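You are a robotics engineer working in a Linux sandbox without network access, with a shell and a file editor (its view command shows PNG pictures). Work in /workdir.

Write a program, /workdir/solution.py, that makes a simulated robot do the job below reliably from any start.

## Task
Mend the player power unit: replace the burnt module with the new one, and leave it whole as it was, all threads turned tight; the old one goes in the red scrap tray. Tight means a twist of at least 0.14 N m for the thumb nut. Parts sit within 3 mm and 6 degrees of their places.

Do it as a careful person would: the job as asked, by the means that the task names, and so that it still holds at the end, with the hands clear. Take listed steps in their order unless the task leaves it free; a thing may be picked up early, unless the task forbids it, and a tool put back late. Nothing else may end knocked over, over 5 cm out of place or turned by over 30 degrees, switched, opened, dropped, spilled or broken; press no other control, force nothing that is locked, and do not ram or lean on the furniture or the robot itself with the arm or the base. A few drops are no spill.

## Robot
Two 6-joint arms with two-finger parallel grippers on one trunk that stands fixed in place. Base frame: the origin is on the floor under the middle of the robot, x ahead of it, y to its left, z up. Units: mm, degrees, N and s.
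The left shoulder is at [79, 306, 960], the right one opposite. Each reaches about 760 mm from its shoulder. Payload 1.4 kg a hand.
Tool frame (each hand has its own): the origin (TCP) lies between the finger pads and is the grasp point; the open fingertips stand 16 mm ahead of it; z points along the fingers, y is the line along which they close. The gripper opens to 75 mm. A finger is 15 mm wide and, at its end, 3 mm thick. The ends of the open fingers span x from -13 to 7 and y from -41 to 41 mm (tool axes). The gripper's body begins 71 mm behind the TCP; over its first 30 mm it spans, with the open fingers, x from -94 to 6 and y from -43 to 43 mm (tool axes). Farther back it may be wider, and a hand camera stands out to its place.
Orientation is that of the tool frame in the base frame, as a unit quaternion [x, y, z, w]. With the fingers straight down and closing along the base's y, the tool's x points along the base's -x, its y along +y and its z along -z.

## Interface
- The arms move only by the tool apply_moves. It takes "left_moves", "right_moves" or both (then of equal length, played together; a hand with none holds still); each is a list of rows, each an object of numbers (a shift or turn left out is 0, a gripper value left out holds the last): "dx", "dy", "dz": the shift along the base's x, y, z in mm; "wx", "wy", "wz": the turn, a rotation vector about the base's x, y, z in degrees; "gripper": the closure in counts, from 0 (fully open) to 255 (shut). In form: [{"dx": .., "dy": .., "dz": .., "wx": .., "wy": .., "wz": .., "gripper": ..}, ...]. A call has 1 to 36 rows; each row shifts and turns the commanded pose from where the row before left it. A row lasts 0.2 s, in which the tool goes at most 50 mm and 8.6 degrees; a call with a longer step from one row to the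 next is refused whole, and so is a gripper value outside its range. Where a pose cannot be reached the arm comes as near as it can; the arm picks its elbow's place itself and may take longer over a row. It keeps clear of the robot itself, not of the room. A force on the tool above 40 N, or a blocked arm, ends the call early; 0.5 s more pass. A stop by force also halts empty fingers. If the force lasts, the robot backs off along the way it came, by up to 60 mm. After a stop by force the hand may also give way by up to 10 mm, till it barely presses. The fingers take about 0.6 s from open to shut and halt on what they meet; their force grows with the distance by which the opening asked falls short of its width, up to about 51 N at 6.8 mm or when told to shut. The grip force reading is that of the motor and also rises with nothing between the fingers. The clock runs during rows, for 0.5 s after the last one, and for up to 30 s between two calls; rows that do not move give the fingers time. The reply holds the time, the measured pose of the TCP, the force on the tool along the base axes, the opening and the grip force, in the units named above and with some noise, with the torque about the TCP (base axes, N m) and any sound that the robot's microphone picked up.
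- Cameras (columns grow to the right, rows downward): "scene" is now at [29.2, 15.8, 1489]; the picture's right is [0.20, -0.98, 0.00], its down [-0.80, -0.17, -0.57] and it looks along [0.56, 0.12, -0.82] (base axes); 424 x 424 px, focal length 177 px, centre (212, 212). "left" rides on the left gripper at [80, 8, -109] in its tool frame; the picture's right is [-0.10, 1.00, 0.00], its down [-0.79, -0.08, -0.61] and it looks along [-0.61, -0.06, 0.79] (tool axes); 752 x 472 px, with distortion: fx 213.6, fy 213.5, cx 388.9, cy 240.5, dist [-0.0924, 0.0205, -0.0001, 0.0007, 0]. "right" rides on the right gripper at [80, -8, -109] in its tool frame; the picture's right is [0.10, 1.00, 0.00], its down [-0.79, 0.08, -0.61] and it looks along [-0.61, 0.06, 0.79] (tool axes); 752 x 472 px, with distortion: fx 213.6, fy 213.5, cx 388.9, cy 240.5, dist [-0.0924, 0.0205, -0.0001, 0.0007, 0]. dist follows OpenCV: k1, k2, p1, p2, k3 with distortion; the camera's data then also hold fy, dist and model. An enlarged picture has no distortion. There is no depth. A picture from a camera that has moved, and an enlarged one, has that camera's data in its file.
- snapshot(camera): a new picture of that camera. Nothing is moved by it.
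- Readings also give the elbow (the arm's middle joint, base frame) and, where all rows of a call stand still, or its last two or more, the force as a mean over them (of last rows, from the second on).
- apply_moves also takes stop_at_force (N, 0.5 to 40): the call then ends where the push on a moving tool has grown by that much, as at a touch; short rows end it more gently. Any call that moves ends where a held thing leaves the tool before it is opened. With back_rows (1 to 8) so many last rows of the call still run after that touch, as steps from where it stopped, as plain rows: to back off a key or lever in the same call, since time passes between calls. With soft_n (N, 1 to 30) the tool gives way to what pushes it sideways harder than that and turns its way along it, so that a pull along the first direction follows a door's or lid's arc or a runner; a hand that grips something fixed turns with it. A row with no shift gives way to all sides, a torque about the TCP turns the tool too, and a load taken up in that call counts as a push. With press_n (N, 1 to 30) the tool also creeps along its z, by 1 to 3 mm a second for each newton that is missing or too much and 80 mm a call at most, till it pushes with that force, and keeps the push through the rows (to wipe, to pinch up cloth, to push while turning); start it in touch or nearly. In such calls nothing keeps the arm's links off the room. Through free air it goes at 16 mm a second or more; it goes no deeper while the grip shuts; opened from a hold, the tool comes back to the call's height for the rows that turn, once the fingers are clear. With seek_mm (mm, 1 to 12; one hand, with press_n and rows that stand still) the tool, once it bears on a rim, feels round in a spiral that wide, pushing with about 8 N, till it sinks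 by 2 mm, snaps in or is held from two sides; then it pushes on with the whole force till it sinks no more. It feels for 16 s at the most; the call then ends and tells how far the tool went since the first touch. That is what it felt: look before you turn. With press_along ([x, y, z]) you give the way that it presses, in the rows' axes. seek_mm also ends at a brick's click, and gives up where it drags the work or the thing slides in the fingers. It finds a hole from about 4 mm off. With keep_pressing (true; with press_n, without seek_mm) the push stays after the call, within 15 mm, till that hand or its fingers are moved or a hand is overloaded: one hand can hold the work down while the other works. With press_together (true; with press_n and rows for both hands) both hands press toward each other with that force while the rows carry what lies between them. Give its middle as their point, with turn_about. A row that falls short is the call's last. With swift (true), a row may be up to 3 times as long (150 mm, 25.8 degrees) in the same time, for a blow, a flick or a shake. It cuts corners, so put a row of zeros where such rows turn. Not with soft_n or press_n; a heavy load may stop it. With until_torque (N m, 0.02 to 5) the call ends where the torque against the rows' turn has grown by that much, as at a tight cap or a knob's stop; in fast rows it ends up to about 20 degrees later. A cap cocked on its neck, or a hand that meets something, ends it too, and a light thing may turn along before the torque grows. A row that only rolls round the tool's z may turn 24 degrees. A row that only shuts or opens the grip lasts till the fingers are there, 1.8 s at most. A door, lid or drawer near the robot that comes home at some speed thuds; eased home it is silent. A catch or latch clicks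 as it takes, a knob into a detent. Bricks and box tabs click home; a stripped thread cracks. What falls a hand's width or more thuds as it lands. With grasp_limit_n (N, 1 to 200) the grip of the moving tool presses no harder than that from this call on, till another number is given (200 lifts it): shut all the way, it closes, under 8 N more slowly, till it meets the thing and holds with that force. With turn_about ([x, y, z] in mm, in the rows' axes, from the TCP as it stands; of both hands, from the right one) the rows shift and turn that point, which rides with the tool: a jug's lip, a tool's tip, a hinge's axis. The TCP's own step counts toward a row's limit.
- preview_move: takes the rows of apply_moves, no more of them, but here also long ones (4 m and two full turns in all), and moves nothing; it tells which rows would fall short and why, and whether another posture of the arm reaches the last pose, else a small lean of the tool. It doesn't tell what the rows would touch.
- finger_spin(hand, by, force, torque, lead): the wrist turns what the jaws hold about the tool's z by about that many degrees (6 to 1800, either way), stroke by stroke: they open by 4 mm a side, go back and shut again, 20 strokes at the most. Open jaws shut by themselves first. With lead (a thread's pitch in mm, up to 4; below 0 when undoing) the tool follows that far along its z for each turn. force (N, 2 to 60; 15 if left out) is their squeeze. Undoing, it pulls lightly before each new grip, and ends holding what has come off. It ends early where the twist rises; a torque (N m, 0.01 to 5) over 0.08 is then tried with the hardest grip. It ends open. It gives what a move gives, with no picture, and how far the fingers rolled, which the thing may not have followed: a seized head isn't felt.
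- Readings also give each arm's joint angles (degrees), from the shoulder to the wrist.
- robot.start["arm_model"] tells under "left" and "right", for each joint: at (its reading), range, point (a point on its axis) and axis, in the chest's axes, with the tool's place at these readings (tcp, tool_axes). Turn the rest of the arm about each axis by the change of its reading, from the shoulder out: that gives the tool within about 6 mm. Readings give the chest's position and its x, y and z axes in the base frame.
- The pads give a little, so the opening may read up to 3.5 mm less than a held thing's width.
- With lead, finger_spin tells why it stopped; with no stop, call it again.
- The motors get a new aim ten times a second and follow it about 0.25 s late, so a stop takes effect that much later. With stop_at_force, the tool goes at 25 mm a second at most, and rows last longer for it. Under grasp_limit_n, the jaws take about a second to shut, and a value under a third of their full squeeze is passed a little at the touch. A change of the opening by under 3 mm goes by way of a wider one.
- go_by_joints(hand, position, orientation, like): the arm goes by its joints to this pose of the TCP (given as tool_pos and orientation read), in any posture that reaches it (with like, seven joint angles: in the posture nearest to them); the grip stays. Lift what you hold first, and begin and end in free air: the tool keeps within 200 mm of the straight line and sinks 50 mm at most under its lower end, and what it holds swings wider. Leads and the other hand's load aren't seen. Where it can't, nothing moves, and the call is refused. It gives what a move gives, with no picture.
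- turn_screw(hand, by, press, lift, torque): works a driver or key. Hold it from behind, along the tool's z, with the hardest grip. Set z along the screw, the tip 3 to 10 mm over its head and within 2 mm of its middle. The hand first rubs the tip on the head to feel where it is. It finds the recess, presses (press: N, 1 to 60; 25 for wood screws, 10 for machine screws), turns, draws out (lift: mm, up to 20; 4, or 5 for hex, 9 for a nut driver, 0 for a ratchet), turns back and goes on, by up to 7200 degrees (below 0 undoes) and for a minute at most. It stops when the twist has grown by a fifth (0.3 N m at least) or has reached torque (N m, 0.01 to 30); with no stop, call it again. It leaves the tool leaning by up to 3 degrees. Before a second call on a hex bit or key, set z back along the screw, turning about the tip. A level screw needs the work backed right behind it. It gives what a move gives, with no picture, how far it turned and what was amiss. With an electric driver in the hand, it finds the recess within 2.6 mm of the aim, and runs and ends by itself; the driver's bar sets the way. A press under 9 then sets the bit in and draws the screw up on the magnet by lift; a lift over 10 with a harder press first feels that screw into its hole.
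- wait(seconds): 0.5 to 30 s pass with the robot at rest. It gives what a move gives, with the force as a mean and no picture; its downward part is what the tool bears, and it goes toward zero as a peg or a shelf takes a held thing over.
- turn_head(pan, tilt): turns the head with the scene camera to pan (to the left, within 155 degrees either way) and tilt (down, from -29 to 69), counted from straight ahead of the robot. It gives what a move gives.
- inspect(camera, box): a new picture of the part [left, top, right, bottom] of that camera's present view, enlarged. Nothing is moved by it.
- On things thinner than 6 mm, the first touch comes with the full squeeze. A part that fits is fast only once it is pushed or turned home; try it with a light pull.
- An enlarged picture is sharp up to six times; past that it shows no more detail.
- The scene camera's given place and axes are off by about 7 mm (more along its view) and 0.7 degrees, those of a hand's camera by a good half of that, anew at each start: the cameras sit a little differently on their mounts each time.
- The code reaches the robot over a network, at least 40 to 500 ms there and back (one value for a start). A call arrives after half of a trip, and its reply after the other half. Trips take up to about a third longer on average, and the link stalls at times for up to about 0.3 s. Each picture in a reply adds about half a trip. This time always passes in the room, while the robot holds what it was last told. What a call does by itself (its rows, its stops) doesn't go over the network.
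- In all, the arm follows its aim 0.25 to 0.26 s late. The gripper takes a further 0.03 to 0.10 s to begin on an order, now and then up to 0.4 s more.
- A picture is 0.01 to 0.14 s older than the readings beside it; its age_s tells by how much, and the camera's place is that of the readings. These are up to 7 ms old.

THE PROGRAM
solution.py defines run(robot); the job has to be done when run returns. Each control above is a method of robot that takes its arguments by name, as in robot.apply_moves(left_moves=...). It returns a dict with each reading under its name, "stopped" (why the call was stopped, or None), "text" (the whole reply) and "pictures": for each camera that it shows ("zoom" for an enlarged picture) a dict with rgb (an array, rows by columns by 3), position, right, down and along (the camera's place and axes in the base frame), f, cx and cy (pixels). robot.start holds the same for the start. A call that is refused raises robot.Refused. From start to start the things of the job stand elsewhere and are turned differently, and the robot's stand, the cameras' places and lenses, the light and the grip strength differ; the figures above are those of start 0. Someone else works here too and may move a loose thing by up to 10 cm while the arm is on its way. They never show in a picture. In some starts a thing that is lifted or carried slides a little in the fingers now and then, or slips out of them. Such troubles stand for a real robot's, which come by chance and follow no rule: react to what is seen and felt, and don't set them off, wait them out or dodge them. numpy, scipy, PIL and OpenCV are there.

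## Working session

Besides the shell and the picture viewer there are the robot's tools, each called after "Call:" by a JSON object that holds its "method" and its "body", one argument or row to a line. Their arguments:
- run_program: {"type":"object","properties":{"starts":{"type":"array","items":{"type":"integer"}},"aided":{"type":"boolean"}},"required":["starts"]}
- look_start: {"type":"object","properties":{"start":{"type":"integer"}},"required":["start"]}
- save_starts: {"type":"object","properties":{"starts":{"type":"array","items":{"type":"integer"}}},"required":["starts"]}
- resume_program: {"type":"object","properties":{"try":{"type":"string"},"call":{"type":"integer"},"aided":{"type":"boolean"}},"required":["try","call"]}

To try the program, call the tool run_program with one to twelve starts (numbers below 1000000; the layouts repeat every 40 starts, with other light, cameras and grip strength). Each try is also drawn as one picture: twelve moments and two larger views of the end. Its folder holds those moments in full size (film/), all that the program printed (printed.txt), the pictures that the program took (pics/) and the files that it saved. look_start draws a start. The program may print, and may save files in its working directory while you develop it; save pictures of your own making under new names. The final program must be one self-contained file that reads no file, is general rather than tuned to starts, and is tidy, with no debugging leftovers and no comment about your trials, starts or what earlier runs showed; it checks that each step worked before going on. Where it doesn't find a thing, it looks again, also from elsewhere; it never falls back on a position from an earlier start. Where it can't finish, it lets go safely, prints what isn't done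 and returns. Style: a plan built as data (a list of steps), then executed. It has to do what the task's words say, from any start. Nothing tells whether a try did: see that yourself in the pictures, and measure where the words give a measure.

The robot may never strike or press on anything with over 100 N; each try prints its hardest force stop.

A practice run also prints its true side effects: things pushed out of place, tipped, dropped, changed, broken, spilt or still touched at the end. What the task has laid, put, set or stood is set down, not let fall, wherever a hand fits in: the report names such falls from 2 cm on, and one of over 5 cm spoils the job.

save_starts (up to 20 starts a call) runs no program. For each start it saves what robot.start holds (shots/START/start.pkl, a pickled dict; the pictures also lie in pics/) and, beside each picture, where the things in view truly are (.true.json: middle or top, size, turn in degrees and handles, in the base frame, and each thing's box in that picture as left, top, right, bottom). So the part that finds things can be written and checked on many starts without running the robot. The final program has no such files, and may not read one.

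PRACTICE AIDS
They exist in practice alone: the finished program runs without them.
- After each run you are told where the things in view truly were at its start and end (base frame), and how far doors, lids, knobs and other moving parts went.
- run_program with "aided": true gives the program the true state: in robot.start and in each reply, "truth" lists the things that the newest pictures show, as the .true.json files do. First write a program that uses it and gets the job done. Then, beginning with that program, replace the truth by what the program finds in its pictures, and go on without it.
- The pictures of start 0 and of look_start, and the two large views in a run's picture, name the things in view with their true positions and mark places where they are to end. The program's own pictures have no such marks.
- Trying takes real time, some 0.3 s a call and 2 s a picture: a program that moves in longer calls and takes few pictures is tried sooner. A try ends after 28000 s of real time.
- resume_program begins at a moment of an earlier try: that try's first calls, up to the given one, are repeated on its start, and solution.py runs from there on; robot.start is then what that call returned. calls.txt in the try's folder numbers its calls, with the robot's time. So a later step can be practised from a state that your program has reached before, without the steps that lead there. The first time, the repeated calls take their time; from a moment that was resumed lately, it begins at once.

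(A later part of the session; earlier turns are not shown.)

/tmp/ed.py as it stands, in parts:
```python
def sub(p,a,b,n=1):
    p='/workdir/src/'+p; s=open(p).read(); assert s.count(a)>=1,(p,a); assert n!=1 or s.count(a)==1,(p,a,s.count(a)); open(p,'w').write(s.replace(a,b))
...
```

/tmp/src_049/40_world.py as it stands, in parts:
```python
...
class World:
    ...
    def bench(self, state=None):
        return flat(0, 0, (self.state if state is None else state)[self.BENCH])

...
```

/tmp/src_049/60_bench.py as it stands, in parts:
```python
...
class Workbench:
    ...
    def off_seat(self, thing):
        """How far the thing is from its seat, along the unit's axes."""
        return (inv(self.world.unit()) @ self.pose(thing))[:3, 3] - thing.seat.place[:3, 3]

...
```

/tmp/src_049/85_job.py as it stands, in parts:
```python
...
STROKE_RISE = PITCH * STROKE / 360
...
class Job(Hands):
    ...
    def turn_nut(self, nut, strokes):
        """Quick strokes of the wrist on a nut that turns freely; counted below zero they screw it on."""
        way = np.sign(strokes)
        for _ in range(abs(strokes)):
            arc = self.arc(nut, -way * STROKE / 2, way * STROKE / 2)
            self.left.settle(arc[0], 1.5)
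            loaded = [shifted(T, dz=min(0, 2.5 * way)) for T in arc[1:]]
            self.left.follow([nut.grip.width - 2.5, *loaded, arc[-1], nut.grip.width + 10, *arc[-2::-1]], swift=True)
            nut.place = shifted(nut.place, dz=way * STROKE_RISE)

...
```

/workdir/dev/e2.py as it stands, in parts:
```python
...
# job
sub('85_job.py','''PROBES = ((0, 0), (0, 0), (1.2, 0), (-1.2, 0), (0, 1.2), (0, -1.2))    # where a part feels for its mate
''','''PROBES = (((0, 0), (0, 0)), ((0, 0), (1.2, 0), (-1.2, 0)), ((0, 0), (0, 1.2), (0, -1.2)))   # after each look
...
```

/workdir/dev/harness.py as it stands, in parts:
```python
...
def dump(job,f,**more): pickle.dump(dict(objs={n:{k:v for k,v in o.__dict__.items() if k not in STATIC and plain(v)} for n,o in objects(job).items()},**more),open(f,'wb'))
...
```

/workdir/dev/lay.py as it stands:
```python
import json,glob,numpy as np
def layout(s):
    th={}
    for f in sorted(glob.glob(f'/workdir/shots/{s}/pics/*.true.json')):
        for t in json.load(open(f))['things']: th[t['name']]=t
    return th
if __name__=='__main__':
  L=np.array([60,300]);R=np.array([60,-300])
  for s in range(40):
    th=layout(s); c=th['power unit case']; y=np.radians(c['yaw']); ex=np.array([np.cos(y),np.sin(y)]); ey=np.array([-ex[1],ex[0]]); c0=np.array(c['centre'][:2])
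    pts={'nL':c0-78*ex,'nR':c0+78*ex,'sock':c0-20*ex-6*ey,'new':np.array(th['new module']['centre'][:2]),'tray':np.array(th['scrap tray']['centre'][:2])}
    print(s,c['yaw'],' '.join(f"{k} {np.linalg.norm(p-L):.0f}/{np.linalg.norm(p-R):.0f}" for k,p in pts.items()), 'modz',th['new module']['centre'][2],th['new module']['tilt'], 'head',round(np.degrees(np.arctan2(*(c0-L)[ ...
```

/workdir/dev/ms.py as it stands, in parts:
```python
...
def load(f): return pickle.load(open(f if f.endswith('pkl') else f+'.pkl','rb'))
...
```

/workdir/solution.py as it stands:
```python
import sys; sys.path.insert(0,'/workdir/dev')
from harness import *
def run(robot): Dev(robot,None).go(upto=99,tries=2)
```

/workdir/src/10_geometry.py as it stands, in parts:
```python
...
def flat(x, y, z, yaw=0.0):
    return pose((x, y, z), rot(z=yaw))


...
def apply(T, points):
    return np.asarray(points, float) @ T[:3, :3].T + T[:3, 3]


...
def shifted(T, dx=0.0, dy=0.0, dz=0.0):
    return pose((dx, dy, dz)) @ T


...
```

```bash
cd /workdir; cat > /tmp/e.py <<'E'
import sys; sys.path.insert(0,'/workdir/dev')
from ed import *
J='85_job.py'
sub(J,'''        """Quick strokes of the wrist on a nut that turns freely; counted below zero they screw it on."""''',
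'''        """Quick strokes of the wrist, bearing lightly on a nut that turns freely; below zero they screw it on."""''')
sub(J,'''shifted(T, dz=min(0, 2.5 * way)) for T''','''shifted(T, dz=-1.2 if way > 0 else -2.5) for T''')
sub(J,'''            nut.place = shifted(nut.place, dz=way * STROKE_RISE)''','''            height = self.bench.off_seat(nut)[2] + way * STROKE_RISE
            nut.place = shifted(nut.seat.place, dz=min(height, nut.seat.rest))''')
E
python3 /tmp/e.py; ./build.sh; python3 dev/lint.py; awk 'length>120' solution.py | wc -l; cp -r src /tmp/src_052; cp solution.py /tmp/solution_052.py; grep -n -i -E "truth|debug|trial|start [0-9]|open\(|pickle|time\." solution.py
```

```text
  2387  14343 119225 solution.py
undefined set()
0
```

Call:
{"method": "run_program", "body": {
  "starts": [120,163,206,249,292,335,378,421,464,513],
  "aided": false
}}

```text
start 120: the program ran to its end; ended at 1328 s after 730 calls; force stops 0; side effects: none; picture: runs/052_start120/film.png
truly, at the start (base frame, mm): power unit case middle [528.0, 250.0, 780.0], turned -125.0 degrees; vented cover middle [528.0, 250.0, 793.0], turned -125.0 degrees; new module middle [508.0, -144.0, 757.0], turned 54.0 degrees; thumb nut middle [572.0, 314.0, 809.0], turned -125.0 degrees; red scrap tray top [507.0, 42.0, 754.0], turned 117.0 degrees; scrap tray middle [507.0, 42.0, 760.0], turned 117.0 degrees; parts pad middle [615.0, -105.0, 754.0], turned -90.0 degrees
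truly, at the end (base frame, mm): power unit case middle [518.0, 253.0, 780.0], turned -124.0 degrees; heat sink middle [524.0, 273.0, 781.0], turned -125.0 degrees; vented cover middle [517.0, 254.0, 793.0], turned -124.0 degrees; new module middle [524.0, 273.0, 771.0], turned -124.0 degrees; heat sink clamp middle [524.0, 273.0, 789.0], turned -124.0 degrees; thumb nut middle [561.0, 318.0, 809.0], turned -160.0 degrees; thumb nut middle [474.0, 189.0, 809.0], turned -133.0 degrees; burnt module middle [510.0, 42.0, 761.0], turned -29.0 degrees; red scrap tray top [507.0, 42.0, 754.0], turned 117.0 degrees; power unit leaflet middle [539.0, -425.0, 883.0], turned -90.0 degrees
truly, parts that move: tweezers leg turns from 0 (shut) to 4 (open) degrees: -0 at the start, -0 to -0 on the way, -0 at the end; meter dial turns from 0 (shut) to 180 (open) degrees: 90 at the start, 90 to 90 on the way, 90 at the end; pump release button slides from 0 (shut) to 2 (open) mm: -0 at the start, -0 to -0 on the way, -0 at the end; pump plunger slides from 0 (shut) to 36 (open) mm: -0 at the start, -0 to -0 on the way, -0 at the end; narrow ribbon cable turns from -12 (shut) to 80 (open) degrees: 2 at the start, 2 to 2 on the way, 2 at the end; top grey drawer unit drawer slides from 0 (shut) to 455 (open) mm: 0 at the start, 0 to 0 on the way, 0 at the end
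The power unit is mended.

start 163: the program ran to its end; ended at 1222 s after 755 calls; force stops 0; side effects: none; picture: runs/052_start163/film.png
truly, at the start (base frame, mm): power unit case middle [471.0, 64.0, 780.0], turned -81.0 degrees; vented cover middle [471.0, 64.0, 793.0], turned -81.0 degrees; new module middle [590.0, 48.0, 757.0], turned -103.0 degrees; thumb nut middle [459.0, 141.0, 809.0], turned -81.0 degrees; thumb nut middle [483.0, -13.0, 809.0], turned -81.0 degrees; red scrap tray top [490.0, -125.0, 754.0], turned -90.0 degrees; scrap tray middle [490.0, -125.0, 760.0], turned -90.0 degrees; parts pad middle [615.0, -105.0, 754.0], turned -90.0 degrees
truly, at the end (base frame, mm): power unit case middle [469.0, 68.0, 780.0], turned -81.0 degrees; heat sink middle [461.0, 86.0, 781.0], turned -82.0 degrees; vented cover middle [470.0, 68.0, 793.0], turned -81.0 degrees; new module middle [460.0, 86.0, 771.0], turned -82.0 degrees; heat sink clamp middle [460.0, 86.0, 789.0], turned -82.0 degrees; thumb nut middle [458.0, 145.0, 809.0], turned 165.0 degrees; thumb nut middle [481.0, -10.0, 809.0], turned -80.0 degrees; burnt module middle [492.0, -124.0, 761.0], turned -44.0 degrees; red scrap tray top [491.0, -126.0, 754.0], turned -90.0 degrees; power unit leaflet middle [520.0, -417.0, 883.0], turned -89.0 degrees; scrap tray middle [491.0, -126.0, 760.0], turned -90.0 degrees
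truly, parts that move: pump release button slides from 0 (shut) to 2 (open) mm: -0 at the start, -0 to -0 on the way, -0 at the end; pump plunger slides from 0 (shut) to 36 (open) mm: -0 at the start, -0 to -0 on the way, -0 at the end; tweezers leg turns from 0 (shut) to 4 (open) degrees: -0 at the start, -0 to -0 on the way, -0 at the end; narrow ribbon cable turns from -12 (shut) to 80 (open) degrees: 2 at the start, 2 to 2 on the way, 2 at the end
The power unit is mended.

start 206: the program ran to its end; ended at 1196 s after 674 calls; force stops 0; side effects: none; picture: runs/052_start206/film.png
truly, at the start (base frame, mm): power unit case middle [486.0, 116.0, 780.0], turned -107.0 degrees; heat sink middle [486.0, 137.0, 781.0], turned -107.0 degrees; vented cover middle [486.0, 116.0, 793.0], turned -107.0 degrees; new module middle [544.0, -161.0, 757.0], turned -145.0 degrees; thumb nut middle [508.0, 191.0, 809.0], turned -107.0 degrees; thumb nut middle [463.0, 42.0, 809.0], turned -107.0 degrees; red scrap tray top [440.0, -125.0, 754.0], turned -90.0 degrees; scrap tray middle [440.0, -125.0, 760.0], turned -90.0 degrees; parts pad middle [565.0, -105.0, 754.0], turned -90.0 degrees; power unit leaflet middle [474.0, -406.0, 883.0], turned -90.0 degrees; soldering iron middle [718.0, -205.0, 789.0], turned 0.0 degrees
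truly, at the end (base frame, mm): power unit case middle [481.0, 128.0, 780.0], turned -107.0 degrees; heat sink middle [481.0, 149.0, 781.0], turned -107.0 degrees; vented cover middle [481.0, 128.0, 793.0], turned -107.0 degrees; new module middle [481.0, 149.0, 771.0], turned -107.0 degrees; heat sink clamp middle [481.0, 149.0, 789.0], turned -107.0 degrees; thumb nut middle [503.0, 203.0, 809.0], turned -117.0 degrees; thumb nut middle [459.0, 54.0, 809.0], turned -104.0 degrees; burnt module middle [445.0, -130.0, 761.0], turned -68.0 degrees; red scrap tray top [441.0, -126.0, 754.0], turned -90.0 degrees; power unit leaflet middle [474.0, -406.0, 883.0], turned -90.0 degrees; scrap tray middle [441.0, -126.0, 760.0], turned -90.0 degrees
truly, parts that move: pump release button slides from 0 (shut) to 2 (open) mm: -0 at the start, -0 to -0 on the way, -0 at the end; pump plunger slides from 0 (shut) to 36 (open) mm: -0 at the start, -0 to -0 on the way, -0 at the end; narrow ribbon cable turns from -12 (shut) to 80 (open) degrees: 2 at the start, 2 to 2 on the way, 2 at the end; tweezers leg turns from 0 (shut) to 4 (open) degrees: -0 at the start, -0 to -0 on the way, -0 at the end; wide ribbon cable turns from -12 (shut) to 80 (open) degrees: -0 at the start, -0 to -0 on the way, -0 at the end
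fit new module: the new module lies where neither hand can get at it
fit new module: the new module lies where neither hand can get at it
fit new module: the new module lies where neither hand can get at it
fit new module: the new module lies where neither hand can get at it
fit new module: the new module has moved in the fingers
The power unit is mended.

start 249: the program ran to its end; ended at 1141 s after 627 calls; force stops 0; side effects: none; picture: runs/052_start249/film.png
truly, at the start (base frame, mm): power unit case middle [492.0, 25.0, 780.0], turned -120.0 degrees; vented cover middle [492.0, 25.0, 793.0], turned -120.0 degrees; new module middle [575.0, -270.0, 757.0], turned -110.0 degrees; thumb nut middle [531.0, 93.0, 809.0], turned -120.0 degrees; thumb nut middle [453.0, -43.0, 809.0], turned -120.0 degrees; red scrap tray top [440.0, -225.0, 754.0], turned -90.0 degrees; scrap tray middle [440.0, -225.0, 760.0], turned -90.0 degrees; parts pad middle [565.0, -205.0, 754.0], turned -90.0 degrees
truly, at the end (base frame, mm): power unit case middle [487.0, 22.0, 780.0], turned -120.0 degrees; heat sink middle [492.0, 43.0, 781.0], turned -119.0 degrees; vented cover middle [486.0, 21.0, 793.0], turned -120.0 degrees; new module middle [491.0, 43.0, 771.0], turned -120.0 degrees; heat sink clamp middle [491.0, 43.0, 789.0], turned -120.0 degrees; thumb nut middle [526.0, 90.0, 809.0], turned -102.0 degrees; thumb nut middle [447.0, -45.0, 809.0], turned -133.0 degrees; burnt module middle [448.0, -231.0, 761.0], turned -55.0 degrees; red scrap tray top [444.0, -230.0, 754.0], turned -90.0 degrees; scrap tray middle [444.0, -230.0, 760.0], turned -90.0 degrees; power unit leaflet middle [489.0, -525.0, 883.0], turned -90.0 degrees
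truly, parts that move: meter dial turns from 0 (shut) to 180 (open) degrees: 90 at the start, 90 to 90 on the way, 90 at the end; narrow ribbon cable turns from -12 (shut) to 80 (open) degrees: 2 at the start, 2 to 2 on the way, 2 at the end; wide ribbon cable turns from -12 (shut) to 80 (open) degrees: -0 at the start, -0 to -0 on the way, -0 at the end; pump release button slides from 0 (shut) to 2 (open) mm: -0 at the start, -0 to -0 on the way, -0 at the end; pump plunger slides from 0 (shut) to 36 (open) mm: -0 at the start, -0 to -0 on the way, -0 at the end; top grey drawer unit drawer slides from 0 (shut) to 455 (open) mm: 0 at the start, 0 to 0 on the way, 0 at the end; tweezers leg turns from 0 (shut) to 4 (open) degrees: -0 at the start, -0 to -0 on the way, -0 at the end
fit new module: the new module is not where it was taken to be
The power unit is mended.

start 292: the program ran to its end; ended at 1160 s after 722 calls; force stops 0; side effects: none; picture: runs/052_start292/film.png
truly, at the start (base frame, mm): power unit case middle [473.0, 96.0, 780.0], turned -131.0 degrees; vented cover middle [473.0, 96.0, 793.0], turned -131.0 degrees; new module middle [442.0, -121.0, 757.0], turned -123.0 degrees; thumb nut middle [524.0, 155.0, 809.0], turned -131.0 degrees; thumb nut middle [421.0, 38.0, 809.0], turned -131.0 degrees; red scrap tray top [440.0, -225.0, 754.0], turned -90.0 degrees; scrap tray middle [440.0, -225.0, 760.0], turned -90.0 degrees; parts pad middle [565.0, -205.0, 754.0], turned -90.0 degrees
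truly, at the end (base frame, mm): power unit case middle [467.0, 104.0, 780.0], turned -132.0 degrees; heat sink middle [476.0, 123.0, 781.0], turned -133.0 degrees; vented cover middle [467.0, 104.0, 793.0], turned -133.0 degrees; new module middle [476.0, 123.0, 771.0], turned -133.0 degrees; heat sink clamp middle [476.0, 123.0, 789.0], turned -133.0 degrees; thumb nut middle [520.0, 162.0, 809.0], turned 93.0 degrees; thumb nut middle [414.0, 47.0, 809.0], turned 94.0 degrees; burnt module middle [448.0, -230.0, 761.0], turned -54.0 degrees; red scrap tray top [442.0, -228.0, 754.0], turned -90.0 degrees; power unit leaflet middle [481.0, -514.0, 883.0], turned -91.0 degrees; scrap tray middle [442.0, -228.0, 760.0], turned -90.0 degrees
truly, parts that move: tweezers leg turns from 0 (shut) to 4 (open) degrees: -0 at the start, -0 to -0 on the way, -0 at the end; meter dial turns from 0 (shut) to 180 (open) degrees: 90 at the start, 90 to 90 on the way, 90 at the end; narrow ribbon cable turns from -12 (shut) to 80 (open) degrees: 2 at the start, 2 to 2 on the way, 2 at the end; pump release button slides from 0 (shut) to 2 (open) mm: -0 at the start, -0 to -0 on the way, -0 at the end; pump plunger slides from 0 (shut) to 36 (open) mm: -0 at the start, -0 to -0 on the way, -0 at the end; wide ribbon cable turns from -12 (shut) to 80 (open) degrees: -0 at the start, -0 to -0 on the way, -0 at the end
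The power unit is mended.

start 335: the program ran to its end; ended at 1064 s after 635 calls; force stops 0; side effects: none; picture: runs/052_start335/film.png
truly, at the start (base frame, mm): power unit case middle [485.0, 339.0, 780.0], turned -112.0 degrees; heat sink middle [487.0, 360.0, 781.0], turned -112.0 degrees; vented cover middle [485.0, 339.0, 793.0], turned -112.0 degrees; new module middle [497.0, -53.0, 763.0], turned -28.0 degrees; thumb nut middle [514.0, 411.0, 809.0], turned -112.0 degrees; thumb nut middle [455.0, 267.0, 809.0], turned -112.0 degrees; red scrap tray top [443.0, 109.0, 754.0], turned 149.0 degrees; scrap tray middle [443.0, 109.0, 760.0], turned 149.0 degrees; parts pad middle [528.0, -51.0, 754.0], turned -92.0 degrees; power unit leaflet middle [489.0, -318.0, 883.0], turned -91.0 degrees
truly, at the end (base frame, mm): power unit case middle [485.0, 339.0, 780.0], turned -112.0 degrees; heat sink middle [487.0, 360.0, 781.0], turned -112.0 degrees; vented cover middle [485.0, 338.0, 793.0], turned -112.0 degrees; new module middle [487.0, 360.0, 771.0], turned -112.0 degrees; heat sink clamp middle [487.0, 360.0, 789.0], turned -112.0 degrees; thumb nut middle [514.0, 412.0, 809.0], turned 133.0 degrees; thumb nut middle [456.0, 267.0, 809.0], turned 123.0 degrees; burnt module middle [446.0, 106.0, 761.0], turned -27.0 degrees; red scrap tray top [443.0, 109.0, 754.0], turned 149.0 degrees; power unit leaflet middle [489.0, -318.0, 883.0], turned -91.0 degrees; scrap tray middle [443.0, 109.0, 760.0], turned 149.0 degrees
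truly, parts that move: tweezers leg turns from 0 (shut) to 4 (open) degrees: -0 at the start, -0 to -0 on the way, -0 at the end; meter dial turns from 0 (shut) to 180 (open) degrees: 90 at the start, 90 to 90 on the way, 90 at the end; pump release button slides from 0 (shut) to 2 (open) mm: -0 at the start, -0 to -0 on the way, -0 at the end; pump plunger slides from 0 (shut) to 36 (open) mm: -0 at the start, -0 to -0 on the way, -0 at the end; narrow ribbon cable turns from -12 (shut) to 80 (open) degrees: 2 at the start, 2 to 2 on the way, 2 at the end; wide ribbon cable turns from -12 (shut) to 80 (open) degrees: -0 at the start, -0 to -0 on the way, -0 at the end
The power unit is mended.

start 378: the program ran to its end; ended at 1202 s after 627 calls; force stops 0; side effects: none; picture: runs/052_start378/film.png
truly, at the start (base frame, mm): power unit case middle [461.0, 189.0, 780.0], turned -52.0 degrees; heat sink middle [444.0, 201.0, 781.0], turned -52.0 degrees; vented cover middle [461.0, 189.0, 793.0], turned -52.0 degrees; new module middle [476.0, 53.0, 757.0], turned -172.0 degrees; heat sink clamp middle [444.0, 201.0, 789.0], turned -52.0 degrees; thumb nut middle [413.0, 251.0, 809.0], turned -52.0 degrees; red scrap tray top [468.0, -31.0, 754.0], turned -167.0 degrees; scrap tray middle [468.0, -31.0, 760.0], turned -167.0 degrees; parts pad middle [565.0, -55.0, 754.0], turned -90.0 degrees; power unit leaflet middle [476.0, -328.0, 883.0], turned -95.0 degrees
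truly, at the end (base frame, mm): power unit case middle [459.0, 188.0, 780.0], turned -52.0 degrees; heat sink middle [443.0, 200.0, 781.0], turned -51.0 degrees; vented cover middle [461.0, 188.0, 793.0], turned -52.0 degrees; new module middle [442.0, 200.0, 771.0], turned -52.0 degrees; heat sink clamp middle [442.0, 200.0, 789.0], turned -52.0 degrees; thumb nut middle [411.0, 249.0, 809.0], turned -62.0 degrees; thumb nut middle [507.0, 126.0, 809.0], turned -64.0 degrees; burnt module middle [474.0, -34.0, 761.0], turned -40.0 degrees; red scrap tray top [468.0, -31.0, 754.0], turned -167.0 degrees; power unit leaflet middle [476.0, -328.0, 883.0], turned -95.0 degrees
truly, parts that move: tweezers leg turns from 0 (shut) to 4 (open) degrees: -0 at the start, -0 to -0 on the way, -0 at the end; pump release button slides from 0 (shut) to 2 (open) mm: -0 at the start, -0 to -0 on the way, -0 at the end; pump plunger slides from 0 (shut) to 36 (open) mm: -0 at the start, -0 to -0 on the way, -0 at the end; narrow ribbon cable turns from -12 (shut) to 80 (open) degrees: 2 at the start, 2 to 2 on the way, 2 at the end
fit heat sink: the heat sink does not show in the fingers as it should
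The power unit is mended.

start 421: the program ran to its end; ended at 1106 s after 694 calls; force stops 0; side effects: none; picture: runs/052_start421/film.png
truly, at the start (base frame, mm): power unit case middle [487.0, 196.0, 780.0], turned -58.0 degrees; vented cover middle [487.0, 196.0, 793.0], turned -58.0 degrees; new module middle [559.0, 57.0, 757.0], turned 159.0 degrees; thumb nut middle [446.0, 262.0, 809.0], turned -58.0 degrees; red scrap tray top [452.0, -26.0, 754.0], turned -23.0 degrees; scrap tray middle [452.0, -26.0, 760.0], turned -23.0 degrees; parts pad middle [565.0, -55.0, 754.0], turned -90.0 degrees; power unit leaflet middle [481.0, -319.0, 883.0], turned -89.0 degrees
truly, at the end (base frame, mm): power unit case middle [482.0, 199.0, 780.0], turned -57.0 degrees; heat sink middle [467.0, 212.0, 781.0], turned -57.0 degrees; vented cover middle [482.0, 198.0, 793.0], turned -57.0 degrees; new module middle [466.0, 212.0, 771.0], turned -58.0 degrees; heat sink clamp middle [466.0, 212.0, 789.0], turned -57.0 degrees; thumb nut middle [440.0, 264.0, 809.0], turned -173.0 degrees; thumb nut middle [524.0, 133.0, 809.0], turned -67.0 degrees; burnt module middle [457.0, -28.0, 761.0], turned -21.0 degrees; red scrap tray top [452.0, -26.0, 754.0], turned -23.0 degrees; power unit leaflet middle [481.0, -319.0, 883.0], turned -89.0 degrees
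truly, parts that move: meter dial turns from 0 (shut) to 180 (open) degrees: 90 at the start, 90 to 90 on the way, 90 at the end; tweezers leg turns from 0 (shut) to 4 (open) degrees: -0 at the start, -0 to -0 on the way, -0 at the end; pump release button slides from 0 (shut) to 2 (open) mm: -0 at the start, -0 to -0 on the way, -0 at the end; pump plunger slides from 0 (shut) to 36 (open) mm: -0 at the start, -0 to -0 on the way, -0 at the end; narrow ribbon cable turns from -12 (shut) to 80 (open) degrees: 2 at the start, 2 to 2 on the way, 2 at the end; wide ribbon cable turns from -12 (shut) to 80 (open) degrees: -0 at the start, -0 to -0 on the way, -0 at the end
fit cover: the cover does not show where it lay
fit cover: there is no clear way for the left arm
The power unit is mended.

start 464: the program ran to its end; ended at 1284 s after 709 calls; force stops 0; side effects: none; picture: runs/052_start464/film.png
truly, at the start (base frame, mm): power unit case middle [458.0, 148.0, 780.0], turned -90.0 degrees; heat sink middle [452.0, 168.0, 781.0], turned -90.0 degrees; vented cover middle [458.0, 148.0, 793.0], turned -90.0 degrees; new module middle [443.0, 12.0, 757.0], turned -66.0 degrees; thumb nut middle [458.0, 226.0, 809.0], turned -90.0 degrees; red scrap tray top [440.0, -125.0, 754.0], turned -90.0 degrees; scrap tray middle [440.0, -125.0, 760.0], turned -90.0 degrees; parts pad middle [565.0, -105.0, 754.0], turned -90.0 degrees; power unit leaflet middle [469.0, -407.0, 883.0], turned -89.0 degrees
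truly, at the end (base frame, mm): power unit case middle [450.0, 148.0, 780.0], turned -89.0 degrees; heat sink middle [444.0, 168.0, 781.0], turned -88.0 degrees; vented cover middle [451.0, 147.0, 793.0], turned -89.0 degrees; new module middle [444.0, 168.0, 771.0], turned -88.0 degrees; heat sink clamp middle [444.0, 168.0, 789.0], turned -89.0 degrees; thumb nut middle [449.0, 226.0, 809.0], turned 161.0 degrees; thumb nut middle [452.0, 70.0, 809.0], turned 135.0 degrees; burnt module middle [447.0, -127.0, 761.0], turned -47.0 degrees; red scrap tray top [440.0, -125.0, 754.0], turned -90.0 degrees; power unit leaflet middle [467.0, -411.0, 883.0], turned -89.0 degrees; scrap tray middle [440.0, -125.0, 760.0], turned -90.0 degrees
truly, parts that move: pump release button slides from 0 (shut) to 2 (open) mm: -0 at the start, -0 to -0 on the way, -0 at the end; pump plunger slides from 0 (shut) to 36 (open) mm: -0 at the start, -0 to -0 on the way, -0 at the end; narrow ribbon cable turns from -12 (shut) to 80 (open) degrees: 2 at the start, 2 to 2 on the way, 2 at the end; tweezers leg turns from 0 (shut) to 4 (open) degrees: -0 at the start, -0 to -0 on the way, -0 at the end; wide ribbon cable turns from -12 (shut) to 80 (open) degrees: -0 at the start, -0 to -0 on the way, -0 at the end; meter dial turns from 0 (shut) to 180 (open) degrees: 90 at the start, 90 to 90 on the way, 90 at the end
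fit heat sink: the heat sink does not lie flat on its seat
fit cover: the cover does not show where it lay
The power unit is mended.

start 513: the program ran to its end; ended at 1271 s after 662 calls; force stops 0; side effects: none; picture: runs/052_start513/film.png
truly, at the start (base frame, mm): power unit case middle [530.0, 52.0, 780.0], turned -75.0 degrees; vented cover middle [530.0, 52.0, 793.0], turned -75.0 degrees; new module middle [624.0, -123.0, 766.0], turned 164.0 degrees; thumb nut middle [510.0, 128.0, 809.0], turned -75.0 degrees; thumb nut middle [550.0, -23.0, 809.0], turned -75.0 degrees; red scrap tray top [490.0, -175.0, 754.0], turned -90.0 degrees; scrap tray middle [490.0, -175.0, 760.0], turned -90.0 degrees; parts pad middle [613.0, -133.0, 754.0], turned -96.0 degrees; power unit leaflet middle [516.0, -466.0, 883.0], turned -94.0 degrees
truly, at the end (base frame, mm): power unit case middle [527.0, 61.0, 780.0], turned -74.0 degrees; heat sink middle [516.0, 78.0, 781.0], turned -74.0 degrees; vented cover middle [527.0, 60.0, 793.0], turned -74.0 degrees; new module middle [515.0, 78.0, 771.0], turned -74.0 degrees; heat sink clamp middle [515.0, 78.0, 789.0], turned -74.0 degrees; thumb nut middle [505.0, 136.0, 809.0], turned -56.0 degrees; thumb nut middle [548.0, -14.0, 809.0], turned -84.0 degrees; burnt module middle [493.0, -181.0, 761.0], turned -49.0 degrees; red scrap tray top [492.0, -178.0, 754.0], turned -90.0 degrees; power unit leaflet middle [516.0, -466.0, 883.0], turned -94.0 degrees; scrap tray middle [492.0, -178.0, 760.0], turned -90.0 degrees
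truly, parts that move: tweezers leg turns from 0 (shut) to 4 (open) degrees: -0 at the start, -0 to -0 on the way, -0 at the end; pump release button slides from 0 (shut) to 2 (open) mm: -0 at the start, -0 to -0 on the way, -0 at the end; narrow ribbon cable turns from -12 (shut) to 80 (open) degrees: 2 at the start, 2 to 2 on the way, 2 at the end; pump plunger slides from 0 (shut) to 36 (open) mm: -0 at the start, -0 to -0 on the way, -0 at the end
screw_on left nut: the left nut does not show in the fingers as it should
The power unit is mended.
```

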